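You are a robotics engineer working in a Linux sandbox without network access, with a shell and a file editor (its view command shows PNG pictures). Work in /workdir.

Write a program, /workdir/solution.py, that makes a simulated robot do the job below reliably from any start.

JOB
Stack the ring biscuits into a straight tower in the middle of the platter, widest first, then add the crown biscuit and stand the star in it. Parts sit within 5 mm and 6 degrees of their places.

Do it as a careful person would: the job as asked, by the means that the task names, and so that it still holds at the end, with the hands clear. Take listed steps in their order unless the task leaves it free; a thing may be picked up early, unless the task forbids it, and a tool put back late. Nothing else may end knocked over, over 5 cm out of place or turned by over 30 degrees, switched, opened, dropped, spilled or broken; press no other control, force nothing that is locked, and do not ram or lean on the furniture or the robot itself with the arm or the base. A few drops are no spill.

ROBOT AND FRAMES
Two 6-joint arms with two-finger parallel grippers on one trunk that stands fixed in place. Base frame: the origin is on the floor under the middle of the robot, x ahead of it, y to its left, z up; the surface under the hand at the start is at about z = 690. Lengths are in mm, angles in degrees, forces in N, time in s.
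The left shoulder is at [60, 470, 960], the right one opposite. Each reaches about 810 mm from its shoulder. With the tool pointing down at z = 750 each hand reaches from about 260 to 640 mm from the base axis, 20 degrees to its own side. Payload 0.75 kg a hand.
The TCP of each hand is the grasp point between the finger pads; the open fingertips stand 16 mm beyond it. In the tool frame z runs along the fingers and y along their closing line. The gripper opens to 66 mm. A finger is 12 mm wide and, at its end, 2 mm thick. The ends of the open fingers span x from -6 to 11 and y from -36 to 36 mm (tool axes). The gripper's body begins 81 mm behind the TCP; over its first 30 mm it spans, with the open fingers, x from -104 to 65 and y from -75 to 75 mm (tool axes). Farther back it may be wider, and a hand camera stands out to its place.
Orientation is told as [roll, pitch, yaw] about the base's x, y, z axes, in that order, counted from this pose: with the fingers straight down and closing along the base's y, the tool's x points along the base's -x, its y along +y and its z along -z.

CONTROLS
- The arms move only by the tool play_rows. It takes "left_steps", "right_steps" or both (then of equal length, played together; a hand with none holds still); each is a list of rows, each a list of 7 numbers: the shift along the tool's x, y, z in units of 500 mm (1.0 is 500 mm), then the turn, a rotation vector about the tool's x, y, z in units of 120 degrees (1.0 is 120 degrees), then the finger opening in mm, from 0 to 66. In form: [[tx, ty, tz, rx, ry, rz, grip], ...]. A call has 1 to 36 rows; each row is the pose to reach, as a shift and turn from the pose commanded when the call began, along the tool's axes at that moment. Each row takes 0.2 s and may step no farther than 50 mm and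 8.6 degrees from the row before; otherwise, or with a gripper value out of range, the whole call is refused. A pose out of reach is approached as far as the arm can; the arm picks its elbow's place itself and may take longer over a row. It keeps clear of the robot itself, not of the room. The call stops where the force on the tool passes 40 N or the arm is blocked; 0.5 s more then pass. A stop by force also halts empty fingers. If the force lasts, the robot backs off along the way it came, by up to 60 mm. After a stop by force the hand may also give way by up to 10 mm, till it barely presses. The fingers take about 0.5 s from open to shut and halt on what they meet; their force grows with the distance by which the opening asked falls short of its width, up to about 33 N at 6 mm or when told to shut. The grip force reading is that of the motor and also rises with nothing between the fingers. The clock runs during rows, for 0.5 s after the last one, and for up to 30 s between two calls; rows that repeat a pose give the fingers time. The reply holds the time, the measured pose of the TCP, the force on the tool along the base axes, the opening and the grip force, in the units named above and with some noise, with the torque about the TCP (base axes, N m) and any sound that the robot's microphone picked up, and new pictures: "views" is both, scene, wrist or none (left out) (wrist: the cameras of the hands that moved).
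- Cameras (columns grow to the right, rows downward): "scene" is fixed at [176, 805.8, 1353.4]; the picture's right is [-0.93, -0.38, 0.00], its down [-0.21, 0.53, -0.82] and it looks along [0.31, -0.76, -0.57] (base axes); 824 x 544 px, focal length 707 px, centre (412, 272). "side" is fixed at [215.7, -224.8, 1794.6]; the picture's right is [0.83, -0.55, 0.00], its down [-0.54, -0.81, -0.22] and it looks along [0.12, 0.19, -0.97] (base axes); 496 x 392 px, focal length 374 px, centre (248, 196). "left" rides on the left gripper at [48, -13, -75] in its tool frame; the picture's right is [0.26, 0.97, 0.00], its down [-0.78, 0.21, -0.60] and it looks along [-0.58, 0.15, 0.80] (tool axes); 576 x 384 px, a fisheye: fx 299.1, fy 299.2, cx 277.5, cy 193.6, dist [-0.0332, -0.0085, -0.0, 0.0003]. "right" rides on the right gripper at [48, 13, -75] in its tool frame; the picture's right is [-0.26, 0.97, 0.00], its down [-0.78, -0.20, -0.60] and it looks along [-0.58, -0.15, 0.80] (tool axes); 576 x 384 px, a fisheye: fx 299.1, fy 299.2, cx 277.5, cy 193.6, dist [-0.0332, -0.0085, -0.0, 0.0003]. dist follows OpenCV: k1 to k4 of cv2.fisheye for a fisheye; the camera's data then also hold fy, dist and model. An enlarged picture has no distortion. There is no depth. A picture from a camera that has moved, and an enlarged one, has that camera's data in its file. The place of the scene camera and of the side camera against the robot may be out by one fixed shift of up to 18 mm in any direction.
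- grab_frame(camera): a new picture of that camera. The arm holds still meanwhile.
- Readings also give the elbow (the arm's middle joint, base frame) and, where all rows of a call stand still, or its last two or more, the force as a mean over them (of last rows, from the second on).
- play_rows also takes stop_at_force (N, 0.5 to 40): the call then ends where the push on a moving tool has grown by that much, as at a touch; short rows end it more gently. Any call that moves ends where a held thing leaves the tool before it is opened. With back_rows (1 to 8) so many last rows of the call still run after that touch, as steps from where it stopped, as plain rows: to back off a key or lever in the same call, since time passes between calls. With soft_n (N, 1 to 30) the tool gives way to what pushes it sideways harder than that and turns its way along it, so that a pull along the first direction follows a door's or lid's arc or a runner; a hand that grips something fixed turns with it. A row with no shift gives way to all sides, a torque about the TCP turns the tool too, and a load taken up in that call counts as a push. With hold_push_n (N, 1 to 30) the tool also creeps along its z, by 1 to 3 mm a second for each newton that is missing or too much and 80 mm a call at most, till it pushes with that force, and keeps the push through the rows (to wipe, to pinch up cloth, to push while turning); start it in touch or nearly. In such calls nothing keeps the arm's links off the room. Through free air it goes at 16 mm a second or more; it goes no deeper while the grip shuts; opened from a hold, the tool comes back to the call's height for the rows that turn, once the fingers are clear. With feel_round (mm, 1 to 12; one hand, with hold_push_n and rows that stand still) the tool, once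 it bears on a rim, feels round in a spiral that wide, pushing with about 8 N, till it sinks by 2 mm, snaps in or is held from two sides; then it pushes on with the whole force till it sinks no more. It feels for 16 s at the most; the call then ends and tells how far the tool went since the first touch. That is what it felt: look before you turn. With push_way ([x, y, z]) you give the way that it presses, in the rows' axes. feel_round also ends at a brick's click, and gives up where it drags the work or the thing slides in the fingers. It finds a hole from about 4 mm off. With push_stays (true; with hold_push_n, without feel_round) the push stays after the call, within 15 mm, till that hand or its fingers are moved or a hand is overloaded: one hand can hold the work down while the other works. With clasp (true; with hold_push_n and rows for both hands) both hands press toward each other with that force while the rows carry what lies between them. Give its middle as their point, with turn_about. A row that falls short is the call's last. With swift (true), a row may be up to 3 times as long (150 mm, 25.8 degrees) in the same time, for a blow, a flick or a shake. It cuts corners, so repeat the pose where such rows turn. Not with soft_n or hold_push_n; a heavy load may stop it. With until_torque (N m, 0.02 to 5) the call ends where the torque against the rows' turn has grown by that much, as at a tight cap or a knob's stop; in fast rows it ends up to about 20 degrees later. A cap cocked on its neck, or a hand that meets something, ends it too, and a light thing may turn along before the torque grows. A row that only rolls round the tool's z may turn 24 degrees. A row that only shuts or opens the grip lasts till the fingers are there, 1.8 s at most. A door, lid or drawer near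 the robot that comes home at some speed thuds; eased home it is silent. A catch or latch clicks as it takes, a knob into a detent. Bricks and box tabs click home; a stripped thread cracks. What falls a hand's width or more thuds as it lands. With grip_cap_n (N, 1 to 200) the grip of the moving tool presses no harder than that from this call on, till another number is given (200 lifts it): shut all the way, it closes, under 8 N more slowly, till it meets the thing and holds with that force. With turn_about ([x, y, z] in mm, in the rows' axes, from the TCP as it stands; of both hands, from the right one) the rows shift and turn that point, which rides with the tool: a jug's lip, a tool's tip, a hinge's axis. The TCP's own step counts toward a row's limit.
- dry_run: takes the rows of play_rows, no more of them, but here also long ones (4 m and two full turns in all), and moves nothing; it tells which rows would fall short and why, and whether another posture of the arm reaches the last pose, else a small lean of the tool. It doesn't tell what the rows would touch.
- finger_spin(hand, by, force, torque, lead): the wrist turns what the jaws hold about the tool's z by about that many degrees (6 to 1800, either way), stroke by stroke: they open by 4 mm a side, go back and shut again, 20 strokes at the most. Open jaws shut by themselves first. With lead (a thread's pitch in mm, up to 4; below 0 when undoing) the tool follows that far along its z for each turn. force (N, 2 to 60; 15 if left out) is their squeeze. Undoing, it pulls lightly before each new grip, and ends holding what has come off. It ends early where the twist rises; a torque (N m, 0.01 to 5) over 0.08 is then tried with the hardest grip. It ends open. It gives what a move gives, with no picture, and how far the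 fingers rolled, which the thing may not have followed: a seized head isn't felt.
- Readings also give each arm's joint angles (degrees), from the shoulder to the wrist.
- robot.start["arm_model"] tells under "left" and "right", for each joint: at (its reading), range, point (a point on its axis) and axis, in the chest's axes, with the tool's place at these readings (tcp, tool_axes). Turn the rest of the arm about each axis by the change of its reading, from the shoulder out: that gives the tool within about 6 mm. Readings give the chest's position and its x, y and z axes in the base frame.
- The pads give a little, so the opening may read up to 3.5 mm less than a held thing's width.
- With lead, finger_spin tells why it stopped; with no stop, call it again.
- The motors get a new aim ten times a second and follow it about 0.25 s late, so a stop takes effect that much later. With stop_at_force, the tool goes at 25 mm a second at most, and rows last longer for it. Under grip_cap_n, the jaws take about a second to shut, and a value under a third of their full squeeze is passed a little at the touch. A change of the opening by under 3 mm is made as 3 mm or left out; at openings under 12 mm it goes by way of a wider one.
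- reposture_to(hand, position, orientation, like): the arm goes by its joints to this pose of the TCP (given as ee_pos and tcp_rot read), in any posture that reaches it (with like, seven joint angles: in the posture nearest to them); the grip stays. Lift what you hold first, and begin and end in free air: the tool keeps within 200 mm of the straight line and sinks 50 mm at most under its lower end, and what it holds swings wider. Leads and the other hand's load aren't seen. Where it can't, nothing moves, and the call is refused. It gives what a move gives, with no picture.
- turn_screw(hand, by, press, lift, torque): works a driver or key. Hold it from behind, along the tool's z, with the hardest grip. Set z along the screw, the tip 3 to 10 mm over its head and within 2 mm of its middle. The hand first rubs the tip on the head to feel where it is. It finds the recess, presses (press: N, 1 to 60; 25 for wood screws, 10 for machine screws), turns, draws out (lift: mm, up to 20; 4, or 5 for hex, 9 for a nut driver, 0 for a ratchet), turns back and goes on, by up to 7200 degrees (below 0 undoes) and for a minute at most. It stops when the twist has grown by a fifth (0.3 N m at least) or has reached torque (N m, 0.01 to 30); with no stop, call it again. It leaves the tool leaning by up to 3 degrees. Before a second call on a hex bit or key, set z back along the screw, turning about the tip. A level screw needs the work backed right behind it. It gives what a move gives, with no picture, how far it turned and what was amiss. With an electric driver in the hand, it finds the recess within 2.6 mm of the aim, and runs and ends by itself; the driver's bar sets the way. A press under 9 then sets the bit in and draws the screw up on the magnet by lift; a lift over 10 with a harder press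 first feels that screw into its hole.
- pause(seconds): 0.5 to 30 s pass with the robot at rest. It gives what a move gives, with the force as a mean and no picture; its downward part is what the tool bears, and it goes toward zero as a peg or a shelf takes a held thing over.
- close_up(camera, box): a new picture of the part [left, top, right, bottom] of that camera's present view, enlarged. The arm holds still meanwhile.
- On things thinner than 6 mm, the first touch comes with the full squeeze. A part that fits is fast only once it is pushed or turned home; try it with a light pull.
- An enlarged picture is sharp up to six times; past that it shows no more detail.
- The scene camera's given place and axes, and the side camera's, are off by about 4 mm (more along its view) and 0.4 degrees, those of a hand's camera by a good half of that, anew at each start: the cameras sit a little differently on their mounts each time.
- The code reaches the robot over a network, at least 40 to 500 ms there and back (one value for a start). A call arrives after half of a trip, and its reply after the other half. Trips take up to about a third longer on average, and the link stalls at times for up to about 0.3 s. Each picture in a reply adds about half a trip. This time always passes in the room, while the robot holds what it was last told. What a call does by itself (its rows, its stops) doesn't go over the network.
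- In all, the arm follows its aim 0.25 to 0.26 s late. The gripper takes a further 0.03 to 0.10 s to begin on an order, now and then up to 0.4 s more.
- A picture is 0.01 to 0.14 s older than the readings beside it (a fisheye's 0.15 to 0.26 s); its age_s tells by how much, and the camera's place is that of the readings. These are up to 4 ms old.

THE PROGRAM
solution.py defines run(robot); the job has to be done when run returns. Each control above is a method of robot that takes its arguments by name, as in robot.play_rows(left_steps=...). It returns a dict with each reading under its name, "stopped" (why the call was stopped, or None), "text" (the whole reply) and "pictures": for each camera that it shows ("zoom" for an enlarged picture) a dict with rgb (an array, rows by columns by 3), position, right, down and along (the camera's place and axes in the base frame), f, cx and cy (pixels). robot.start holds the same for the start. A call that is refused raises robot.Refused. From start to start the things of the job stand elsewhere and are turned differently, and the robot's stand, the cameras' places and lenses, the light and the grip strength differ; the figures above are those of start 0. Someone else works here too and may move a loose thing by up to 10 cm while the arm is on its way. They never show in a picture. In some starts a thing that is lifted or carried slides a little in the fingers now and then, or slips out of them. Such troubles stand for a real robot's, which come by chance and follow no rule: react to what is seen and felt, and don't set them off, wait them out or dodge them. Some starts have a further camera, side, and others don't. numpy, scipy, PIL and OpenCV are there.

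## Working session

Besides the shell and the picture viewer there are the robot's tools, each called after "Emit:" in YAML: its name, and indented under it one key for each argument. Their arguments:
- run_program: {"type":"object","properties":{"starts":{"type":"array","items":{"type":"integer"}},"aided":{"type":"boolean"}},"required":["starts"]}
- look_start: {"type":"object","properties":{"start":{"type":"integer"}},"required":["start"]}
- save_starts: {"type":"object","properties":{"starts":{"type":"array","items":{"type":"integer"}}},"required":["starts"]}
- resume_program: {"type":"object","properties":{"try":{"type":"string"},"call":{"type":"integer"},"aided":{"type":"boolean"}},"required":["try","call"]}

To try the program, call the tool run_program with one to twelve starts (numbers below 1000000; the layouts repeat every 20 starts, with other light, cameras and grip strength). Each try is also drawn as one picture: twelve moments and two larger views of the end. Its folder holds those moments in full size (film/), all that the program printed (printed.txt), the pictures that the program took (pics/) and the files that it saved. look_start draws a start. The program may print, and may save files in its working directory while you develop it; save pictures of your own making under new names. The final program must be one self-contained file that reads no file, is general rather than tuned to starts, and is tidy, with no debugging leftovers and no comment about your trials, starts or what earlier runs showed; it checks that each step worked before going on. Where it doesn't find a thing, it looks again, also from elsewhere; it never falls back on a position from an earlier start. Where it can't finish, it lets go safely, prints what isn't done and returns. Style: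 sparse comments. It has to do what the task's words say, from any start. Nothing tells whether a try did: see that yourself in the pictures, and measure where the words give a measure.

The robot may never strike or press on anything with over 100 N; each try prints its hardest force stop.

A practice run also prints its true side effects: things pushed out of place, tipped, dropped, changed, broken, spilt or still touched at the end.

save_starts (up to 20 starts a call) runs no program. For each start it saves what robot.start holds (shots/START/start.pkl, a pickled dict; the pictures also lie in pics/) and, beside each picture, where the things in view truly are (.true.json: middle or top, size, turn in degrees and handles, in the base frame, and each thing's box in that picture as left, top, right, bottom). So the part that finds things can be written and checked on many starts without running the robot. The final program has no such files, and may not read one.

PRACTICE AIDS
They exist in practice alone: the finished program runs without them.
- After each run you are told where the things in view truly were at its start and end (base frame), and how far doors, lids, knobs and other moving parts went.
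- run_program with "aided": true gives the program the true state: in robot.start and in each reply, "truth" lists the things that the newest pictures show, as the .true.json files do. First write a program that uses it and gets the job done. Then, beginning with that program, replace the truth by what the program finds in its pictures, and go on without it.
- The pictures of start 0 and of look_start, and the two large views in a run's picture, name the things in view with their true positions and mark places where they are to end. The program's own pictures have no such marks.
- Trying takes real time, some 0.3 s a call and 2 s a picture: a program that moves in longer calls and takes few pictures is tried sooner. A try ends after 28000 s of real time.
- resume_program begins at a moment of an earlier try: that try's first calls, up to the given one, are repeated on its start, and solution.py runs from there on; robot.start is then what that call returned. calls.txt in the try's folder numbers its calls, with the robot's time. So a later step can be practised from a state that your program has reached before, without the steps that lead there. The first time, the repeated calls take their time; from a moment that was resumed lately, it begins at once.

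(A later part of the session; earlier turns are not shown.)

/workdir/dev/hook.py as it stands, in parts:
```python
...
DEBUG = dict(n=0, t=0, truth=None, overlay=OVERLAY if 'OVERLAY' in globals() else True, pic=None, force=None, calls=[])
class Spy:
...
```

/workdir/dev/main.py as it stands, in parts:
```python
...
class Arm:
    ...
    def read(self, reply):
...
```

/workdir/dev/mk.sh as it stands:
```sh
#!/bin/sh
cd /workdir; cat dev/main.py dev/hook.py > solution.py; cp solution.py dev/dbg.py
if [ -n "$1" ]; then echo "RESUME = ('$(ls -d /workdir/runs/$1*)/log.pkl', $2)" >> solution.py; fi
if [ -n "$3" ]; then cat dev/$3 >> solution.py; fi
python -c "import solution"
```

```bash
cd /workdir; sed -n 860,1230p dev/main.py
```

```text
        cost = self.cost(arm, raised(poses, -15), OPEN) + arm.strain(arm.solve(poses))
        cost += ((yaws - aside) / 25) ** 2 + ((leans - lean) / 12) ** 2 + 6 * (spans - 1)
        if beside:
            shape = np.vstack([BODY, fingers(FINGER, OPEN)])
            apart = cKDTree(apply(beside.tool(), shape)).query(apply(poses, shape))[0].min(1)
            cost[apart < 85] = np.inf
        if not np.isfinite(cost.min()):
            return False
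        if not beside:
            self.use(arm)
        arm.grip = OPEN
        self.travel(arm, poses[cost.argmin()])
        return True

    def calibrate_fingers(self, arm):
        """Find where the hand camera sits against the fingertips that it sees."""
        shots = []
        for opening in (OPEN, 30):
            arm.set_grip(opening)
            view = View(self.robot.close_up(camera=arm.name, box=[160, 60, 400, 280])['pictures']['zoom'])
            mask = cv2.morphologyEx(view.dark.astype(np.uint8), cv2.MORPH_OPEN, np.ones((5, 5)))
            edge = cv2.distanceTransform(1 - mask, cv2.DIST_L2, 5) - cv2.distanceTransform(mask, cv2.DIST_L2, 5)
            line = np.vstack([np.linspace(a, b, 10) for a, b in zip(FINGER_OUTLINE, FINGER_OUTLINE[1:])])
            shots.append((view, cv2.GaussianBlur(edge, (0, 0), 1), fingers(line, arm.opening)))
        arm.grip = OPEN

        def misfit(shift):
            gaps = []
            for view, edge, line in shots:
                spots = view.project(frame(place=shift) @ arm.mount, line)
                gaps.append(map_coordinates(edge, spots.T[::-1], order=1, mode='nearest'))
            return np.concatenate(gaps)

        best = min((least_squares(misfit, [x, 0, 0], loss='soft_l1') for x in (-3, 4, -10)), key=lambda fit: fit.cost)
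        if np.median(np.abs(best.fun)) > 1.5:
            return False
        arm.eye = frame(place=best.x) @ arm.mount
        return True

    def chart(self, view, arm):
        """Note the extent of the board."""
        self.blue = np.maximum(self.blue, Plan(view, arm.camera(), BOARD).layer(view.blue))
        solid = cv2.morphologyEx((self.blue > 0.5).astype(np.uint8), cv2.MORPH_OPEN, np.ones((9, 9)))
        cells = Plan.GRID[solid > 0]
        if len(cells):
            self.board = np.array([cells.min(0), cells.max(0)])

    def survey(self):
        def sightings(view, camera, least):
            plan = Plan(view, camera, BOARD + 10)
            return plan.peaks(plan.platter_score(view), 1, least)

        seen = [s for p in self.robot.start['pictures'].values() for s in sightings(View(p), camera_pose(p), 0.1)]
        point = np.r_[max(seen, key=lambda s: s[0])[1] if seen else (480, 0), BOARD]
        for arm in self.arms:
            arm.anchor()
        for arm in self.arms:
            for distance, lean, aside in ((330, 0, 0), (270, 20, 40), (250, 10, -40)):
                if not self.aim(arm, point, distance, lean, aside):
                    continue
                if not self.platter.known:
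                    for _, place in sightings(self.grab(arm), arm.camera(), 0.25):
                        self.world.put(self.platter, frame(place=[*place, BOARD + 6]), 30, 0.05, 0.05)
                view = self.look(arm, None if distance < 260 else [self.platter])
                if self.platter.known:
                    point = self.world.pose(self.platter)[:3, 3]
            self.chart(view, arm)
            calibrated = False
            for ahead, aside in ((-130, 150), (-60, 330), (70, 330)):
                if self.aim(arm, point + [ahead, aside * arm.side, 0], 300):
                    self.chart(self.look(arm), arm)
                    calibrated = calibrated or self.calibrate_fingers(arm)
        self.world.pin(np.r_[self.platter.slot[:2], self.arms[0].slot[0]])

    def nearest_arm(self, point):
        return min(self.arms, key=lambda arm: norm(point - arm.shoulder) + 40 * (arm in self.parked))

    def locate(self, part):
        """Look for a part round its last known place, then all over the board."""
        last = self.world.pose(part)[:2, 3]
        spots = [np.array([x, y]) for x in np.linspace(*self.board[:, 0], 5)[1::2]
                 for y in np.linspace(*self.board[:, 1], 7)]
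        spots.sort(key=lambda spot: norm(spot - last))
        views = [(last, 0, 0), (last, -10, 50), (last, 20, -50)] if last.any() else []
        views += [(spot, lean, aside) for lean, aside in ((0, 0), (-10, 50)) for spot in spots]
        for spot, lean, aside in views:
            point = np.r_[spot, BOARD]
            arm = self.nearest_arm(point)
            if not part.known and self.aim(arm, point, 260, lean, aside):
                self.look(arm)
        if not part.known:
            raise Stuck(f'{part.name} is nowhere to be seen')

    # Planning

    def stands(self, arm, part, pose, grasps, spins):
        """For each grasp of a part at a pose: the least cost and the spin that gives it."""
        tools = pose @ spin(spins) @ np.array([tool for tool, _, _ in grasps])[:, None]
        cost = np.array([self.cost(arm, row, opening, part) + 0.3 * arm.strain(arm.solve(raised(row, 40))) + extra / 2
                         for row, (_, opening, extra) in zip(tools, grasps)])
        return cost.min(1), spins[cost.argmin(1)]

    def plan(self, part, start, goal, spins):
        """The cheapest way to take a part from one pose to another with one grasp."""
        best, grasps = (np.inf,), part.grasps()
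        for arm in self.arms:
            if max(norm(p[:2, 3] - arm.shoulder[:2]) for p in (start, goal)) > REACH + 190:
                continue
            take, angles = self.stands(arm, part, start, grasps, part.SPINS)
            cost = take + self.stands(arm, part, goal, grasps, spins)[0]
            n = cost.argmin()
            if cost[n] < best[0]:
                best = cost[n], arm, *grasps[n][:2], angles[n], goal
        return best

    def landing(self, arm, part, goals, spins):
        """The pose at which the part, as it is now held, is best let go; None if there is none."""
        poses = np.concatenate([goal @ spin(spins) for goal in goals])
        tools = poses @ inv(self.world.grip(part))
        cost = self.cost(arm, tools, min(OPEN, arm.opening + 11), part, -0.5)
        cost += 0.3 * arm.strain(arm.solve(raised(tools, 40)))
        return poses[cost.argmin()] if np.isfinite(cost.min()) else None

    def free_spots(self, part):
        """Places on the board with room for a part, those that suit both arms first."""
        if part is self.star:
            return [self.socket(self.holder)]
        low, high = self.board + np.array([[1], [-1]]) * (part.radius + 10)
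        spots = np.stack(np.meshgrid(*[np.arange(a, b, 10) for a, b in zip(low, high)]), -1).reshape(-1, 2)
        room = np.min([norm(spots - self.world.pose(p)[:2, 3], axis=1) - p.radius - part.radius
                       for p in self.world.known() if p is not part and not p.hand], 0)
        far = np.max([norm(spots - arm.shoulder[:2], axis=1) for arm in self.arms], 0)
        chosen = []
        for n in np.argsort(np.maximum(far, 600) - 3 * np.minimum(room, 30)):
            if room[n] > 10 and len(chosen) < 6 and all(norm(spots[n] - spot) > 45 for spot in chosen):
                chosen.append(spots[n])
        return [frame(place=[*spot, BOARD + part.half]) for spot in chosen]

    def socket(self, base):
        """The pose of the star when it stands in the crown or in its holder."""
        return frame(self.facing, self.world.pose(base)[:3] @ [0, 0, base.half + Star.SEAT, 1])

    def seat(self, part):
        if part is self.star:
            return self.socket(self.crown)
        below = sum(2 * p.half for p in self.order[:self.order.index(part)])
        return frame(place=[*self.world.pose(self.platter)[:2, 3], BOARD + 12 + below + part.half])

    def seated(self, part, within):
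        if not part.known or part.hand or part is self.star and self.facing is None:
            return False
        pose = self.world.pose(part)
        shift = (pose - self.seat(part))[:3, 3]
        return max(norm(shift[:2]), abs(shift[2]), 50 * norm(pose[:2, 2])) < within

    # Handling

    def watch(self, arm, part, *doubt):
        """Look at a biscuit anew, allowing for a small shift or, if that does not explain the view, a large one."""
        self.world.loosen(part, *doubt)
        view = self.look(arm)
        length, share, _ = self.world.support(view, arm, part)
        if part.known and share < 0.6 and length > 0:
            self.world.loosen(part, 6, 4, 12)
            self.world.observe(view, arm)
        return self.world.support(view, arm, part)

    def study_star(self, arm, *doubt):
        """Measure the standing star from two sides."""
        self.world.loosen(self.star, *doubt)
        for lean, aside in ((20, 25 * arm.side), (10, -35 * arm.side)):
            if self.star.known and self.aim(arm, self.world.pose(self.star)[:3, 3], 170, lean, aside):
                self.look(arm)
                support = self.world.support(self.peer(arm, [self.star, self.crown, self.holder]), arm, self.star)
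                self.star.known &= support[0] > 30 and support[1] > 0.6

    def pick(self, arm, part, tool, opening, angle):
        def grasp():
            return self.world.pose(part) @ spin(angle) @ tool

        def check():
            if part is self.star:
                self.look(arm)
            else:
                self.watch(arm, part, 2)
            if not part.known or norm(grasp()[:3, 3] - planned[:3, 3]) > 12:
                raise Trouble(f'{part.name} has moved')

        planned = grasp()
        self.use(arm)
        arm.grip = OPEN
        self.travel(arm, raised(planned, 60))
        check()
        arm.grip = opening
        arm.glide(raised(grasp(), 2 * part.half + 1), 12)
        check()
        arm.settle(raised(grasp(), 2 * part.half), 1.0, 3)
        arm.glide(grasp(), 4)
        if arm.miss(grasp()) > 4 or arm.settle(grasp()) > 2:
            raise Trouble(f'the fingers did not get round {part.name}')
        arm.set_grip(0)
        if arm.opening < 2.5:
            raise Trouble(f'missed {part.name}')
        grip = inv(arm.tool()) @ self.world.pose(part) @ spin(angle)
        arm.load, part.hand, part.stacked = part, arm, False
        self.world.put(part, grip, 0.5, 0.5, 0.5, 0.5)

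    def lift(self, arm, part):
        if part is self.star:
            arm.glide(raised(arm.tool(), 50), 4)
        else:
            arm.glide(raised(arm.tool(), 35), 5)
            self.watch(arm, part, 0.7, 0.3, 4)

    def release(self, arm, part, rest):
        arm.set_grip(min(OPEN, arm.opening + 11))
        arm.load = part.hand = None
        self.world.put(part, rest, 1.5, 0.3, 0.4)
        arm.glide(raised(arm.tool(), 2 * part.half + 20), 6)

    def place(self, arm, part, goal):
        def over(height):
            return raised(goal, height) @ inv(self.world.grip(part))

        self.travel(arm, over(30))
        self.watch(arm, part, 0.5, 0.5, 1.5)
        arm.glide(over(7))
        self.watch(arm, part, 0.3, 0.3, 1)
        arm.glide(over(2), 4)
        arm.settle(over(1), 0.7)
        self.release(arm, part, frame(goal[:3, :3], [*self.world.pose(part)[:2, 3], goal[2, 3]]))
        for lean, aside in ((10, 0), (20, 60), (0, -60)):
            if part.known and self.aim(arm, self.world.pose(part)[:3, 3] - [0, 0, 25], 200, lean, aside):
                length, share, _ = self.watch(arm, part, 2, 0.2, 0.5)
                if length > 30 and share > 0.7:
                    return
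        part.known = False

    def insert(self, arm, star, goal):
        """Lower the stem into its hole while both hand cameras watch."""
        base = min((self.crown, self.holder), key=lambda part: norm((self.world.pose(part) - goal)[:2, 3]))
        other = self.arms[arm is self.arms[0]]

        def over(height):
            return raised(frame(goal[:3, :3], self.socket(base)[:3, 3]), height) @ inv(self.world.grip(star))

        def measure(*doubt):
            self.world.loosen(star, *doubt)
            self.world.loosen(base, 0.5)
            for eye in eyes:
                self.peer(eye, [star, base])

        self.travel(arm, over(star.STEM + 20))
        watched = self.aim(other, goal[:3, 3], 260, 15, 30 * other.side, beside=arm)
        eyes = [other, arm] if watched else [arm]
        for eye in eyes:
            self.look(eye, [self.platter, *self.world.biscuits])
        measure(1.5, 1.5, 4)
        arm.glide(over(star.STEM + 5), 4)
        measure(0.4, 0.4, 1)
        arm.settle(over(star.STEM + 1.5), 0.6, 8)
        for height in (star.STEM - 6, star.STEM - 15, 1):
            arm.glide(over(height), 2)
            measure(0.3, 0.3, 1)
            if (self.world.pose(star) - self.socket(base))[2, 3] > height + 4:
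                raise Trouble('the stem did not go in')
        arm.settle(over(0.3), 0.8, 3)
        self.park(other)
        self.release(arm, star, frame(goal[:3, :3], self.socket(base)[:3, 3]))
        self.world.loosen(base, 1.5)
        self.study_star(arm, 1, 1, 3)

    def deliver(self, arm, part, goal):
        """Take the held part to its goal or, if it is held too badly for that, back to the board."""
        pose = self.landing(arm, part, [goal], part.SPINS)
        if pose is None:
            pose = self.landing(arm, part, [goal], Part.SPINS)
        if pose is None:
            pose = self.landing(arm, part, self.free_spots(part), Part.SPINS)
        if pose is None:
            raise Stuck(f'{part.name} cannot be put down')
        (self.insert if part is self.star else self.place)(arm, part, pose)

    def carry(self, part, goals):
        """Move a part to the goal that suits best, or to a spot from which the other arm gets it there."""
        start = self.world.pose(part)
        way = min((self.plan(part, start, goal, part.SPINS) for goal in goals), key=lambda way: way[0])
        if way[0] > 9 and part is self.star:
            way = min(way, self.plan(part, start, goals[0], Part.SPINS), key=lambda way: way[0])
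        elif way[0] > 9:
            least = way[0] - 4
            for spot in self.free_spots(part):
                first = self.plan(part, start, spot, part.SPINS)
                total = first[0] + (self.plan(part, spot, goals[0], part.SPINS)[0] if first[0] < least else 0)
                if total < least:
                    least, way = total, first
        if not np.isfinite(way[0]):
            raise Stuck(f'{part.name} is out of reach')
        _, arm, tool, opening, angle, goal = way
        self.pick(arm, part, tool, opening, angle)
        self.lift(arm, part)
        self.deliver(arm, part, goal)

    def recover(self):
        for arm in self.arms:
            if arm in self.parked:
                continue
            if arm.load and arm.opening < 2.5:
                part, pose = arm.load, self.world.pose(arm.load)
                arm.load = part.hand = None
                self.world.put(part, pose, 1)
                part.known = False
            if not arm.load and arm.grip == 0:
                arm.set_grip(min(OPEN, arm.opening + 11))
            arm.glide(raised(arm.tool(), 40))
            arm.anchor()

    def step(self):
        """Do what comes next; tells whether all is done."""
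        if not self.platter.known:
            self.locate(self.platter)
        sound = True
        for part in self.order:
            sound = part.stacked = sound and self.seated(part, 4.2 if part.stacked or part.tries > 2 else 2.5)
        left = [part for part in self.order if not part.stacked]
        if not left:
            return True
        part = left[0]
        for held in left:
            if held.hand:
                self.deliver(held.hand, held, self.seat(held) if held is part else self.free_spots(held)[0])
                return False
        middle = self.world.pose(self.platter)[:2, 3]
        strays = [p for p in left if p.known and norm(self.world.pose(p)[:2, 3] - middle) < 80 + p.radius]
        if strays and strays != [part]:
            top = max(strays, key=lambda p: self.world.pose(p)[2, 3])
            self.carry(top, self.free_spots(top))
        elif not part.known:
            self.locate(part)
        elif part is self.star and self.facing is None:
            self.study_star(self.nearest_arm(self.world.pose(part)[:3, 3]), 1, 0.2, 0.5)
            if part.known:
                self.facing = euler('Z', np.arctan2(*self.world.pose(part)[1::-1, 0]))
        else:
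            part.tries += 1
            self.carry(part, [self.seat(part)])
        return False

    def run(self):
        self.survey()
        troubles = 0
        try:
            for _ in range(60):
                try:
                    if self.step():
                        break
                except Trouble as trouble:
                    troubles += 1
                    if troubles > 8:
                        raise Stuck(trouble)
                    self.recover()
        except Stuck as reason:
            print('Not done:', reason)
        for arm in self.arms:
            self.park(arm)


def run(robot):
    Job(robot).run()
```

```bash
cd /workdir; cat dev/hook.py; cat dev/mont.py
```

```text
# ---- debug hook (development only) ----
import pickle, time, traceback, copy
np.set_printoptions(precision=1, suppress=True, linewidth=220)
RESUME = None
U = np.array([1, 1, 1, 1 / DEG, 1 / DEG, 1 / DEG])
DEBUG = dict(n=0, t=0, truth=None, overlay=OVERLAY if 'OVERLAY' in globals() else True, pic=None, force=None, calls=[])


class Spy:
    def __init__(self, robot):
        self._robot, self.start, self.Refused = robot, robot.start, robot.Refused

    def __getattr__(self, name):
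        f = getattr(self._robot, name)

        def call(**kw):
            try:
                r = f(**kw)
            except self.Refused as e:
                say('REFUSED', name, str(e)[:200])
                raise
            DEBUG['n'] += 1
            DEBUG['t'] = r.get('time', DEBUG['t'])
            if r.get('truth'):
                DEBUG['truth'] = r['truth']
            if r.get('pictures'):
                DEBUG['pic'] = list(r['pictures'].values())[0]
            if 'left_wrist_force' in r:
                DEBUG['last'] = {k: v for k, v in r.items() if k not in ('pictures', 'text', 'truth')}
            extra = {k: v for k, v in r.items() if k not in KEYS and 'times; it has' not in k}
            if extra or r.get('stopped'):
                say('  reply', name, r.get('stopped'), str(extra)[:300])
            DEBUG['calls'].append((name, kw, {k: v for k, v in r.items() if k not in ('pictures', 'text')}))
            return r
        return call


KEYS = {'taken', 'left_mean force', 'right_mean force', "left joints allow a turn about the tool's z of", "right joints allow a turn about the tool's z of", 'stopped', 'text', 'time', 'chest position', 'chest axes', 'truth', 'pictures'} | {
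    h + k for h in ('left', 'right') for k in
    ('_ee_pos', '_tcp_rot', '_wrist_force', '_ft_torque', '_opening', '_gripper_force', '_joint angles', '_elbow')}


def say(*a):
    print('[%3d %5.0fs]' % (DEBUG['n'], DEBUG['t']), *a)


def true_of(part):
    T = DEBUG['truth'] or []
    if part.name.startswith('ring'):
        c = [t for t in T if t['name'] == 'ring biscuit']
        c = [t for t in c if abs(max(t['size']) - (144 - 8 * int(part.name.split()[1]))) < 3.5]
    else:
        c = [t for t in T if {'crown': 'crown', 'platter': 'platter', 'star': 'star', 'holder': 'xxx'}[part.name] in t['name']]
    return c[0] if c else None


def overlay(job, arm, view, camera):
    if not DEBUG['overlay']:
        return
    W = job.world
    im = np.ascontiguousarray(DEBUG['pic']['rgb'][..., ::-1])
    k = 2 if im.shape[0] < 500 else 1.5
    im = cv2.resize(im, None, fx=k, fy=k, interpolation=cv2.INTER_CUBIC)
    parts = [p for p in W.parts if p.known]
    owner, gap, depth, _, agrees = W.match(view, camera, parts, True, 7)
    for s, o, g, a, d, px in zip(view.spot, owner, gap, agrees, depth, view.pixel):
        c = (255, 0, 255) if o < 0 or abs(g) > 6 or not a else (0, 255, 0) if abs(g) < 0.6 + 0.7 * d * px else (0, 0, 255) if g < 0 else (0, 255, 255)
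        cv2.circle(im, tuple(int(v) for v in (s + 0.5) * k), 1, c, -1)
    for p in parts:
        s = view.project(camera, W.pose(p)[None, :3, 3])[0]
        cv2.putText(im, p.name.split()[-1], tuple(int(v) for v in (s + 0.5) * k), 0, 0.45, (0, 0, 0), 1)
    for s in view.project(camera, apply(arm.tool(), fingers(FINGER_OUTLINE[1:4], arm.opening))):
        cv2.circle(im, tuple(int(v) for v in (s + 0.5) * k), 2, (255, 255, 0), -1)
    cv2.imwrite('o%03d.jpg' % DEBUG['n'], im, [cv2.IMWRITE_JPEG_QUALITY, 88])


def snapshot(job):
    robot = job.robot
    job.robot = None
    for a in job.arms:
        a.robot = None
    try:
        state = dict(job={k: v for k, v in job.__dict__.items() if k not in ('survey', 'blue', 'order', 'crown', 'robot', 'world', 'arms', 'platter', 'biscuits', 'parked', 'star', 'holder')},
                     x=job.world.x.copy(), cover=job.world.cover.astype(np.float64),
                     arms=[{k: (v.name if isinstance(v, Part) else copy.deepcopy(v)) for k, v in a.__dict__.items() if k != 'lens'} for a in job.arms],
                     parts=[{k: (v.name if isinstance(v, Arm) else copy.deepcopy(v)) for k, v in p.__dict__.items()} for p in job.world.parts])
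    finally:
        job.robot = robot
        for a in job.arms:
            a.robot = robot
    return state


def wrap(cls, name, after):
    old = getattr(cls, name)

    def new(self, *a, **k):
        r = old(self, *a, **k)
        after(self, r, *a, **k)
        return r
    setattr(cls, name, new)


JOB = []
SNAPS, PICS = {}, {}
_observe = World.observe


def observe(self, view, arm, *a, **k):
    job = JOB[0]
    if DEBUG['n'] not in SNAPS:
        SNAPS[DEBUG['n']] = (arm.name, snapshot(job), DEBUG['truth'])
        cv2.imwrite('p%03d.png' % DEBUG['n'], DEBUG['pic']['rgb'][..., ::-1])
        PICS[DEBUG['n']] = {k: v for k, v in DEBUG['pic'].items() if k != 'rgb'}
    c0, before = arm.camera(), {p for p in self.parts if p.known}
    x0 = self.x.copy()
    t = time.process_time()
    r = _observe(self, view, arm, *a, **k)
    now = {p for p in self.parts if p.known}
    moved = [(p.name, self.x[p.slot[:3]] - x0[p.slot[:3]]) for p in now & before if norm(self.x[p.slot[:3]] - x0[p.slot[:3]]) > 1.0]
    say('  look', arm.name, 'cam', difference(c0, arm.camera()) * U, '+', [p.name for p in now - before], '-', [p.name for p in before - now],
        moved if len(moved) < 4 else '%d moved' % len(moved), '%.1fs' % (time.process_time() - t) if time.process_time() - t > .5 else '')
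    overlay(job, arm, view, arm.camera())
    return r


World.observe = observe


def report(job, parts=None):
    W = job.world
    for p in parts or W.parts:
        t = true_of(p)
        P = W.pose(p)
        say('   ', p.name, 'known' if p.known else 'UNKNOWN', P[:3, 3], 'tilt %.1f' % (np.arccos(min(1, P[2, 2])) / DEG),
            ('true', t['centre'], t['tilt'], t['foot_top_z']) if t else '')


def force(arm):
    return np.array(DEBUG['last'][arm.name + '_wrist_force']), DEBUG['last'][arm.name + '_gripper_force']


wrap(Job, 'survey', lambda s, r: (say('survey done', 'board', s.board.ravel()), report(s)))
wrap(Job, 'calibrate_fingers', lambda s, r, arm: say('  fingers', arm.name, r, arm.eye[:3, 3] - arm.mount[:3, 3]))
wrap(Job, 'plan', lambda s, r, part, *a, **k: say('PLAN', part.name, '%.1f' % r[0], *(
    (r[1].name, 'lean %.0f' % (np.arcsin(r[2][0, 2]) / DEG), 'aside %.0f' % r[2][1, 3], 'open %.0f' % r[3], 'spin %.0f' % (r[4] / DEG),
     'to', r[5][:3, 3]) if len(r) > 1 else ())))
wrap(Arm, 'settle', lambda s, r, pose, *a, **k: say('  settle', s.name, difference(pose, s.tool()) * U, force(s)[0]))
wrap(Arm, 'glide', lambda s, r, pose, *a, **k: say('  glide', s.name, difference(pose, s.tool()) * U, force(s)[0]))
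wrap(Job, 'travel', lambda s, r, arm, pose, *a, **k: say('  travel', arm.name, pose[:3, 3], difference(pose, arm.tool()) * U))
wrap(Arm, 'set_grip', lambda s, r, o, *a, **k: say('  grip', s.name, '%.0f' % o, s.opening, force(s)[1]))
wrap(Job, 'lift', lambda s, r, arm, part, *a, **k: (say('PICKED', part.name), report(s, [part])))
wrap(Job, 'deliver', lambda s, r, arm, part, *a, **k: (say('PLACED', part.name), report(s, [part])))
wrap(Job, 'watch', lambda s, r, arm, part, *a, **k: say('  watch', part.name, np.array([r[0], 100 * r[1], 100 * r[2]]), s.world.pose(part)[:3, 3], s.world.pose(part)[:2, 2] / DEG, 'true', (lambda t: t and (t['centre'], t['tilt'], t['yaw']))(true_of(part))))
wrap(Job, 'peer', lambda s, v, arm, parts: say('  peer', arm.name, np.array(s.world.support(v, arm, s.star)) * [1, 100, 100], 'rel', (s.world.pose(s.star) - s.world.pose(s.crown))[:3, 3], s.world.pose(s.star)[:2, 2] / DEG, 'yaw %.0f' % (np.arctan2(*s.world.pose(s.star)[1::-1, 0]) / DEG), 'true', [(lambda t: t and (t['centre'], t['tilt'], t['yaw']))(true_of(p)) for p in (s.star, s.crown)]))
_init = Trouble.__init__
Trouble.__init__ = lambda self, *a: (say('TROUBLE', *a), _init(self, *a))[1]


def run(robot):
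    spy = Spy(robot)
    if RESUME:
        spy.start = pickle.load(open(RESUME[0], 'rb'))['start']
    job = Job(spy)
    JOB.append(job)
    if RESUME:
        DEBUG['n'] = RESUME[1]
        restore(job, *RESUME)
        job.survey = lambda: None
    t = time.process_time()
    try:
        job.run()
    except Exception:
        print(traceback.format_exc())
    say('END cpu %.0f' % (time.process_time() - t))
    report(job)
    pickle.dump(dict(start={k: v for k, v in spy.start.items() if k != 'text'}, snaps=SNAPS, pics=PICS, calls=DEBUG['calls']), open('log.pkl', 'wb'))


def restore(job, path, n):
    name, s, _ = pickle.load(open(path, 'rb'))['snaps'][n]
    job.__dict__.update({k: v for k, v in s['job'].items() if k != 'robot'})
    job.world.x[:], job.world.cover = s['x'], s['cover']
    arms, parts = {a.name: a for a in job.arms}, {p.name: p for p in job.world.parts}
    for a, d in zip(job.arms, s['arms']):
        a.__dict__.update({k: v for k, v in d.items() if k not in ('robot', 'errors', 'load')})
        a.load = parts.get(d['load'])
    for p, d in zip(job.world.parts, s['parts']):
        p.__dict__.update({k: v for k, v in d.items() if k in ('axes', 'known', 'stacked', 'grip', 'tries')})
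        p.hand = arms.get(d['hand'])


def replay(run, n):
    import glob
    path = glob.glob(f'/workdir/runs/{run}*')[0]
    L = pickle.load(open(path + '/log.pkl', 'rb'))
    job = Job(type('R', (), dict(start=L['start'])))
    restore(job, path + '/log.pkl', n)
    pic = dict(L['pics'][n], rgb=cv2.imread(path + '/p%03d.png' % n)[..., ::-1])
    DEBUG.update(pic=pic, n=n, truth=L['snaps'][n][2])
    JOB[:] = [job]
    return job, job.arms[L['snaps'][n][0] == 'right'], View(pic)
import sys,cv2,numpy as np,glob
run=glob.glob(f'/workdir/runs/{sys.argv[1]}*')[0]
fs=[]
for a in sys.argv[2:]:
    if a[0]=='p': fs+=[f'{run}/p{int(a[1:]):03d}.png']
    elif a[0]=='f': fs+=sorted(glob.glob(f'{run}/film/*.png'))[int(a[1:]):int(a[1:])+1]
    else: fs+=[f'{run}/o{int(a):03d}.jpg']
W=760 if len(fs)<=4 else 520;n=2 if len(fs)<=4 else 3
if len(fs)==1:W,n=1100,1
ims=[]
for f in fs:
    im=cv2.imread(f);H=int(W*2/3);k=min(W/im.shape[1],H/im.shape[0]) if len(fs)>1 else min(W/im.shape[1],900/im.shape[0])
    im=cv2.resize(im,None,fx=k,fy=k,interpolation=cv2.INTER_AREA)
    c=np.zeros((H,W,3),np.uint8) if len(fs)>1 else im.copy();c[:im.shape[0],:im.shape[1]]=im[:c.shape[0],:W];cv2.putText(c,f.split('/')[-1],(4,16),0,.5,(0,255,255),1);ims.append(c)
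while len(ims)%n:ims.append(ims[0]*0)
cv2.imwrite('/workdir/dev/m.png',np.vstack([np.hstack(ims[i:i+n]) for i in range(0,len(ims),n)]))
```

```bash
cd /workdir; python - <<'E'
s=open('dev/hook.py').read()
s=s.replace("""    print('[%3d %5.0fs]' % (DEBUG['n'], DEBUG['t']), *a)
""","""    head = '[%3d %5.0fs]' % (DEBUG['n'], DEBUG['t'])
    if DEBUG.get('file'):
        print(head, *a, file=DEBUG['file'], flush=True)
    if not DEBUG.get('file') or str(a[0]).split()[0:1] in (['TROUBLE'], ['REFUSED'], ['END']):
        print(head, *a)
""")
s=s.replace("""    spy = Spy(robot)
""","""    spy = Spy(robot)
    DEBUG['file'] = open('dbg.txt', 'w')
""")
open('dev/hook.py','w').write(s)
E
sh dev/mk.sh
```

```text
(no output)
```

Emit:
run_program:
  starts: [2,4,12,3]
  aided: true

```text
start 2: the program ran to its end; ended at 68 s after 38 calls; force stops 0; side effects: none; picture: runs/013_start2/film.png
truly, at the start (base frame, mm): ring biscuit middle [559.0, 130.0, 708.0], turned -90.0 degrees; ring biscuit middle [414.0, -260.0, 708.0], turned -50.0 degrees; ring biscuit middle [574.0, -250.0, 708.0], turned -10.0 degrees; ring biscuit middle [383.0, 355.0, 708.0], turned -38.0 degrees; ring biscuit middle [569.0, -395.0, 708.0], turned 70.0 degrees; ring biscuit middle [641.0, 354.0, 705.0], turned 81.0 degrees; ring biscuit middle [409.0, 135.0, 708.0], turned 150.0 degrees; ring biscuit middle [354.0, -95.0, 708.0], turned -170.0 degrees; ring biscuit middle [359.0, 20.0, 708.0], turned -130.0 degrees; ring biscuit middle [349.0, -370.0, 708.0], turned -90.0 degrees; ring biscuit middle [324.0, 210.0, 708.0], turned -50.0 degrees; crown biscuit middle [324.0, -185.0, 711.0], turned -90.0 degrees; sugar star middle [429.0, -430.0, 737.0], turned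 -90.0 degrees; long blue board middle [459.0, -60.0, 712.0], turned -90.0 degrees; cake platter middle [509.0, -60.0, 708.0], turned -90.0 degrees; tower leaflet middle [760.0, -60.0, 823.0], turned -90.0 degrees
truly, at the end (base frame, mm): ring biscuit middle [559.0, 130.0, 708.0], turned -90.0 degrees; ring biscuit middle [414.0, -260.0, 708.0], turned -50.0 degrees; ring biscuit middle [574.0, -250.0, 708.0], turned -10.0 degrees; ring biscuit middle [383.0, 355.0, 708.0], turned -38.0 degrees; ring biscuit middle [569.0, -395.0, 708.0], turned 70.0 degrees; ring biscuit middle [641.0, 354.0, 705.0], turned 81.0 degrees; ring biscuit middle [409.0, 135.0, 708.0], turned 150.0 degrees; ring biscuit middle [354.0, -95.0, 708.0], turned -170.0 degrees; ring biscuit middle [359.0, 20.0, 708.0], turned -130.0 degrees; ring biscuit middle [349.0, -370.0, 708.0], turned -90.0 degrees; ring biscuit middle [324.0, 210.0, 708.0], turned -50.0 degrees; crown biscuit middle [324.0, -185.0, 711.0], turned -90.0 degrees; sugar star middle [429.0, -430.0, 737.0], turned -90.0 degrees; cooling rack middle [570.0, 700.0, 699.0], turned -92.0 degrees; floured tray middle [559.0, -708.0, 707.0], turned -89.0 degrees
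Not done: ring 1 is out of reach
[ 38    68s] END cpu 9

start 4: the program ran to its end; ended at 519 s after 339 calls; force stops 0; side effects: none; picture: runs/013_start4/film.png
truly, at the start (base frame, mm): ring biscuit middle [459.0, 130.0, 708.0], turned -90.0 degrees; ring biscuit middle [314.0, -260.0, 708.0], turned -50.0 degrees; ring biscuit middle [474.0, -250.0, 708.0], turned -10.0 degrees; ring biscuit middle [387.0, 300.0, 708.0], turned -30.0 degrees; ring biscuit middle [469.0, -395.0, 708.0], turned 70.0 degrees; ring biscuit middle [544.0, 315.0, 708.0], turned 160.0 degrees; ring biscuit middle [309.0, 135.0, 708.0], turned 150.0 degrees; ring biscuit middle [254.0, -95.0, 708.0], turned -170.0 degrees; ring biscuit middle [259.0, 20.0, 708.0], turned -130.0 degrees; ring biscuit middle [249.0, -370.0, 708.0], turned -90.0 degrees; ring biscuit middle [224.0, 210.0, 708.0], turned -50.0 degrees; crown biscuit middle [224.0, -185.0, 711.0], turned -90.0 degrees; sugar star middle [329.0, -430.0, 737.0], turned -90.0 degrees; cake platter middle [409.0, -60.0, 708.0], turned -90.0 degrees; long blue board middle [359.0, -60.0, 712.0], turned -90.0 degrees; tower leaflet middle [671.0, -59.0, 823.0], turned -91.0 degrees
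truly, at the end (base frame, mm): ring biscuit middle [409.0, -61.0, 720.0], turned -91.0 degrees; ring biscuit middle [408.0, -61.0, 733.0], turned -8.0 degrees; ring biscuit middle [409.0, -60.0, 746.0], turned 41.0 degrees; ring biscuit middle [409.0, -61.0, 759.0], turned -111.0 degrees; ring biscuit middle [409.0, -60.0, 772.0], turned 111.0 degrees; ring biscuit middle [409.0, -59.0, 785.0], turned 119.0 degrees; ring biscuit middle [409.0, -61.0, 798.0], turned 180.0 degrees; ring biscuit middle [409.0, -60.0, 811.0], turned 161.0 degrees; ring biscuit middle [409.0, -60.0, 824.0], turned -137.0 degrees; ring biscuit middle [249.0, -370.0, 708.0], turned -90.0 degrees; ring biscuit middle [224.0, 210.0, 708.0], turned -50.0 degrees; crown biscuit middle [224.0, -185.0, 711.0], turned -90.0 degrees; sugar star middle [329.0, -430.0, 737.0], turned -90.0 degrees; cooling rack middle [470.0, 700.0, 699.0], turned -92.0 degrees; floured tray middle [464.0, -713.0, 707.0], turned -93.0 degrees
[ 75   122s] TROUBLE the fingers did not get round ring 2
[200   314s] TROUBLE the fingers did not get round ring 6
[215   332s] TROUBLE the fingers did not get round ring 6
[261   396s] TROUBLE the fingers did not get round ring 7
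Not done: ring 10 is out of reach
[339   519s] END cpu 33

start 12: the program ran to its end; ended at 222 s after 142 calls; force stops 0; side effects: none; picture: runs/013_start12/film.png
truly, at the start (base frame, mm): ring biscuit middle [609.0, 280.0, 708.0], turned -90.0 degrees; ring biscuit middle [464.0, -110.0, 708.0], turned -50.0 degrees; ring biscuit middle [624.0, -100.0, 708.0], turned -10.0 degrees; ring biscuit middle [474.0, 425.0, 708.0], turned 30.0 degrees; ring biscuit middle [619.0, -245.0, 708.0], turned 70.0 degrees; ring biscuit middle [648.0, 499.0, 708.0], turned 112.0 degrees; ring biscuit middle [459.0, 285.0, 708.0], turned 150.0 degrees; ring biscuit middle [404.0, 55.0, 708.0], turned -170.0 degrees; ring biscuit middle [409.0, 170.0, 708.0], turned -130.0 degrees; ring biscuit middle [399.0, -220.0, 708.0], turned -90.0 degrees; ring biscuit middle [374.0, 360.0, 708.0], turned -50.0 degrees; crown biscuit middle [374.0, -35.0, 711.0], turned -90.0 degrees; sugar star middle [479.0, -280.0, 737.0], turned -90.0 degrees; long blue board middle [509.0, 90.0, 712.0], turned -90.0 degrees; cake platter middle [559.0, 90.0, 708.0], turned -90.0 degrees
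truly, at the end (base frame, mm): ring biscuit middle [559.0, 90.0, 720.0], turned -100.0 degrees; ring biscuit middle [558.0, 90.0, 733.0], turned -52.0 degrees; ring biscuit middle [624.0, -100.0, 708.0], turned -10.0 degrees; ring biscuit middle [474.0, 425.0, 708.0], turned 30.0 degrees; ring biscuit middle [619.0, -245.0, 708.0], turned 70.0 degrees; ring biscuit middle [648.0, 499.0, 708.0], turned 112.0 degrees; ring biscuit middle [459.0, 285.0, 708.0], turned 150.0 degrees; ring biscuit middle [404.0, 55.0, 708.0], turned -170.0 degrees; ring biscuit middle [409.0, 170.0, 708.0], turned -130.0 degrees; ring biscuit middle [399.0, -220.0, 708.0], turned -90.0 degrees; ring biscuit middle [374.0, 360.0, 708.0], turned -50.0 degrees; crown biscuit middle [374.0, -35.0, 711.0], turned -90.0 degrees; sugar star middle [479.0, -280.0, 737.0], turned -90.0 degrees; floured tray middle [608.0, -583.0, 707.0], turned -91.0 degrees
[ 52    82s] TROUBLE the fingers did not get round ring 1
Not done: ring 3 is out of reach
[142   222s] END cpu 13

start 3: the program ran to its end; ended at 1010 s after 474 calls; force stops 0; side effects: none; picture: runs/013_start3/film.png
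truly, at the start (base frame, mm): ring biscuit middle [609.0, 180.0, 708.0], turned -90.0 degrees; ring biscuit middle [464.0, -210.0, 708.0], turned -50.0 degrees; ring biscuit middle [624.0, -200.0, 708.0], turned -10.0 degrees; ring biscuit middle [504.0, 341.0, 708.0], turned -27.0 degrees; ring biscuit middle [619.0, -345.0, 708.0], turned 70.0 degrees; ring biscuit middle [655.0, 371.0, 708.0], turned 25.0 degrees; ring biscuit middle [459.0, 185.0, 708.0], turned 150.0 degrees; ring biscuit middle [404.0, -45.0, 708.0], turned -170.0 degrees; ring biscuit middle [409.0, 70.0, 708.0], turned -130.0 degrees; ring biscuit middle [399.0, -320.0, 708.0], turned -90.0 degrees; ring biscuit middle [374.0, 260.0, 708.0], turned -50.0 degrees; crown biscuit middle [374.0, -135.0, 711.0], turned -90.0 degrees; sugar star middle [479.0, -380.0, 737.0], turned -90.0 degrees; long blue board middle [509.0, -10.0, 712.0], turned -90.0 degrees; cake platter middle [559.0, -10.0, 708.0], turned -90.0 degrees
truly, at the end (base frame, mm): ring biscuit middle [561.0, -11.0, 720.0], turned -69.0 degrees; ring biscuit middle [558.0, -10.0, 733.0], turned -89.0 degrees; ring biscuit middle [559.0, -11.0, 746.0], turned 18.0 degrees; ring biscuit middle [558.0, -11.0, 759.0], turned -156.0 degrees; ring biscuit middle [559.0, -11.0, 772.0], turned 110.0 degrees; ring biscuit middle [558.0, -11.0, 785.0], turned 5.0 degrees; ring biscuit middle [559.0, -10.0, 798.0], turned 93.0 degrees; ring biscuit middle [560.0, -9.0, 811.0], turned -168.0 degrees; ring biscuit middle [559.0, -11.0, 824.0], turned -133.0 degrees; ring biscuit middle [560.0, -11.0, 837.0], turned 30.0 degrees; ring biscuit middle [560.0, -9.0, 850.0], turned -169.0 degrees; crown biscuit middle [560.0, -15.0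, 865.0], turned -171.0 degrees; sugar star middle [560.0, -15.0, 878.0], turned 89.0 degrees; floured tray middle [612.0, -679.0, 707.0], turned -89.0 degrees
[210   447s] TROUBLE the left arm stopped: stopped in row 6 (left hand): the held thing left the tool; the commanded pose is now the measured one
[308   643s] TROUBLE the fingers did not get round ring 9
[474  1010s] END cpu 34
```

```bash
cd /workdir; cat runs/013_start2/dbg.txt | cut -c1-260
```

```text
[  3     5s]   travel right [ 350. -450.  980.] [ 0.5  1.4  0.6 -0.   0.1 -0.1]
[  4     9s]   travel left [410.1  11.9 914. ] [-0.4  1.3  0.7  0.  -0.2  0.3]
[  6     9s]   look left cam [ 2.1 -4.3 -3.  -3.3  1.   1.5] + [] - [] [('platter', array([  6.5, -17.9,   0. ]))] 
[  7    11s]   travel left [409.5 -27.2 853.3] [ 0.   0.6  0.6 -0.1  0.  -0.2]
[  8    11s]   look left cam [ 2.8  1.8  1.4  0.1 -0.1  0.2] + [] - [] [('platter', array([2.5, 2. , 0. ]))] 
[  9    15s]   travel left [475.6  19.7 838.5] [ 0.7  0.4 -0.5  0.1  0.2  0.1]
[ 10    15s]   look left cam [-5.5  0.6  1.4 -0.1  0.8  0.8] + ['ring 8', 'ring 3'] - [] [('platter', array([-4.3,  3.7,  0. ]))] 1.7s
[ 11    20s]   travel left [318.2 115.6 908.2] [ 0.1  0.   0.2  0.1  0.1 -0.1]
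[ 12    20s]   look left cam [ 0.8 -0.4  2.   0.1  0.2  0.1] + ['ring 9', 'ring 11', 'ring 7', 'ring 4'] - [] [('ring 8', array([-0.8, -0.8, -0.1]))] 1.1s
[ 13    22s]   grip left 66 66.0 0.0
[ 15    26s]   grip left 30 30.2 0.1
[ 16    26s]   fingers left True [-6.3  1.2  0. ]
[ 17    29s]   travel left [375.1 272.6 908.3] [ 0.5 -0.1  0.8  0.3  0.  -0.1]
[ 18    29s]   look left cam [-0.8 -0.3  0.9  0.   0.1 -0. ] + ['ring 1'] - [] [] 
[ 19    32s]   travel left [504.8 264.7 908.3] [ 0.2 -0.5 -0.6 -0.2  0.1 -0.3]
[ 20    32s]   look left cam [-0.3 -0.4  0.4 -0.  -0.   0.1] + ['ring 6'] - [] [] 0.5s
[ 21    36s]   travel left [350. 450. 980.] [ 0.4 -0.  -0.1  0.1 -0.1 -0. ]
[ 22    40s]   travel right [433.6 -89.3 935.8] [ 0.2 -0.1  0.9  0.2  0.1  0.2]
[ 23    40s]   look right cam [-7.   2.3 -9.2  0.7 -3.1  0.5] + [] - [] [] 
[ 24    43s]   travel right [ 453.3 -157.6  853.3] [ 0.4 -1.1 -1.1 -0.2  0.1 -0.2]
[ 25    43s]   look right cam [ 1.7  1.3  1.4  0.5 -0.2  0.8] + [] - [] [] 
[ 26    47s]   travel right [436.4 -58.8 852.5] [ 0.4 -1.2  0.7 -0.  -0.   0.1]
[ 27    47s]   look right cam [ 0.8  1.3  2.2 -0.4  0.4 -0.2] + ['ring 5', 'ring 2'] - [] [] 0.6s
[ 28    51s]   travel right [ 313.7 -231.   908.2] [-1.2  1.3 -0.2  0.1 -0.1 -0.1]
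[ 29    51s]   look right cam [ 0.9  2.1  1.7 -0.2  0.   0. ] + ['crown', 'ring 10'] - [] [('ring 6', array([-1.2, -0. ,  1.4]))] 0.6s
[ 30    53s]   grip right 66 66.0 0.2
[ 32    57s]   grip right 30 30.2 0.1
[ 33    57s]   fingers right True [-6.  -1.1  3.8]
[ 34    60s]   travel right [ 377.  -379.5  912. ] [-0.  -0.2  1.   0.   0.1 -0.2]
[ 35    60s]   look right cam [ 0.3  0.2  0.4 -0.  -0.1 -0. ] + ['holder', 'star'] - [] [] 
[ 36    63s]   travel right [ 507.8 -376.1  912. ] [-0.5 -1.3  0.8 -0.1  0.1  0.4]
[ 37    63s]   look right cam [-0.4 -0.  -0.4 -0.1  0.1 -0. ] + [] - [] [] 
[ 37    63s] survey done board [ 266. -482.  646.  356.]
[ 37    63s]     platter known [507.5 -63.4 708.1] tilt 0.1 ('true', [509.0, -60.0, 708.0], 0, [702.0, 714.0])
[ 37    63s]     ring 1 known [557.3 126.4 708.4] tilt 0.1 ('true', [559.0, 130.0, 708.0], 0, [702.0, 715.0])
[ 37    63s]     ring 2 known [ 412.  -263.2  708.4] tilt 0.2 ('true', [414.0, -260.0, 708.0], 0, [702.0, 715.0])
[ 37    63s]     ring 3 known [ 571.8 -253.5  708.3] tilt 0.2 ('true', [574.0, -250.0, 708.0], 0, [702.0, 715.0])
[ 37    63s]     ring 4 known [381.4 351.5 708.5] tilt 0.1 ('true', [383.0, 355.0, 708.0], 0, [702.0, 715.0])
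[ 37    63s]     ring 5 known [ 566.6 -398.4  708.4] tilt 0.1 ('true', [569.0, -395.0, 708.0], 0, [702.0, 715.0])
[ 37    63s]     ring 6 known [639.5 350.1 704.2] tilt 11.6 ('true', [641.0, 354.0, 705.0], 11, [686.0, 724.0])
[ 37    63s]     ring 7 known [407.4 131.8 708.3] tilt 0.1 ('true', [409.0, 135.0, 708.0], 0, [702.0, 715.0])
[ 37    63s]     ring 8 known [352.5 -98.1 708.2] tilt 0.1 ('true', [354.0, -95.0, 708.0], 0, [702.0, 715.0])
[ 37    63s]     ring 9 known [357.4  17.2 708.4] tilt 0.1 ('true', [359.0, 20.0, 708.0], 0, [702.0, 715.0])
[ 37    63s]     ring 10 known [ 347.1 -372.9  708.5] tilt 0.0 ('true', [349.0, -370.0, 708.0], 0, [702.0, 715.0])
[ 37    63s]     ring 11 known [322.6 206.8 708.5] tilt 0.0 ('true', [324.0, 210.0, 708.0], 0, [702.0, 715.0])
[ 37    63s]     crown known [ 322.3 -188.1  711. ] tilt 0.0 ('true', [324.0, -185.0, 711.0], 0, [702.0, 720.0])
[ 37    63s]     star known [ 426.7 -432.9  750. ] tilt 0.1 ('true', [429.0, -430.0, 737.0], 0, [706.0, 769.0])
[ 37    63s]     holder known [ 426.7 -432.8  718. ] tilt 0.0 
[ 37    63s] PLAN ring 1 inf
[ 37    63s] PLAN ring 1 0.1 left lean 10 aside -59 open 29 spin -50 to [553.  114.9 708.5]
[ 37    63s] PLAN ring 1 inf
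[ 37    63s] PLAN ring 1 0.0 left lean 10 aside -59 open 29 spin -50 to [543.  164.9 708.5]
[ 37    63s] PLAN ring 1 inf
[ 37    63s] PLAN ring 1 0.0 left lean 10 aside -59 open 29 spin -50 to [523.  214.9 708.5]
[ 37    63s] PLAN ring 1 inf
[ 37    63s] PLAN ring 1 0.0 left lean 10 aside -59 open 29 spin -50 to [482.9 244.9 708.5]
[ 37    63s] PLAN ring 1 inf
[ 37    63s] PLAN ring 1 0.0 left lean 10 aside -59 open 29 spin -50 to [523.  274.9 708.5]
[ 37    63s] PLAN ring 1 inf
[ 37    63s] PLAN ring 1 0.0 left lean 10 aside -59 open 29 spin -50 to [563.  244.9 708.5]
[ 37    63s] PLAN ring 1 inf
[ 38    68s]   travel right [ 350. -450.  980.] [-0.3  0.8  0.7  0.2 -0.  -0. ]
[ 38    68s] END cpu 9
[ 38    68s]     platter known [507.5 -63.4 708.1] tilt 0.1 
[ 38    68s]     ring 1 known [557.3 126.4 708.4] tilt 0.1 ('true', [559.0, 130.0, 708.0], 0, [702.0, 715.0])
[ 38    68s]     ring 2 known [ 412.  -263.2  708.4] tilt 0.2 ('true', [414.0, -260.0, 708.0], 0, [702.0, 715.0])
[ 38    68s]     ring 3 known [ 571.8 -253.5  708.3] tilt 0.2 ('true', [574.0, -250.0, 708.0], 0, [702.0, 715.0])
[ 38    68s]     ring 4 known [381.4 351.5 708.5] tilt 0.1 ('true', [383.0, 355.0, 708.0], 0, [702.0, 715.0])
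[ 38    68s]     ring 5 known [ 566.6 -398.4  708.4] tilt 0.1 ('true', [569.0, -395.0, 708.0], 0, [702.0, 715.0])
[ 38    68s]     ring 6 known [639.5 350.1 704.2] tilt 11.6 ('true', [641.0, 354.0, 705.0], 11, [686.0, 724.0])
[ 38    68s]     ring 7 known [407.4 131.8 708.3] tilt 0.1 ('true', [409.0, 135.0, 708.0], 0, [702.0, 715.0])
[ 38    68s]     ring 8 known [352.5 -98.1 708.2] tilt 0.1 ('true', [354.0, -95.0, 708.0], 0, [702.0, 715.0])
[ 38    68s]     ring 9 known [357.4  17.2 708.4] tilt 0.1 ('true', [359.0, 20.0, 708.0], 0, [702.0, 715.0])
[ 38    68s]     ring 10 known [ 347.1 -372.9  708.5] tilt 0.0 ('true', [349.0, -370.0, 708.0], 0, [702.0, 715.0])
[ 38    68s]     ring 11 known [322.6 206.8 708.5] tilt 0.0 ('true', [324.0, 210.0, 708.0], 0, [702.0, 715.0])
[ 38    68s]     crown known [ 322.3 -188.1  711. ] tilt 0.0 ('true', [324.0, -185.0, 711.0], 0, [702.0, 720.0])
[ 38    68s]     star known [ 426.7 -432.9  750. ] tilt 0.1 ('true', [429.0, -430.0, 737.0], 0, [706.0, 769.0])
[ 38    68s]     holder known [ 426.7 -432.8  718. ] tilt 0.0 
```

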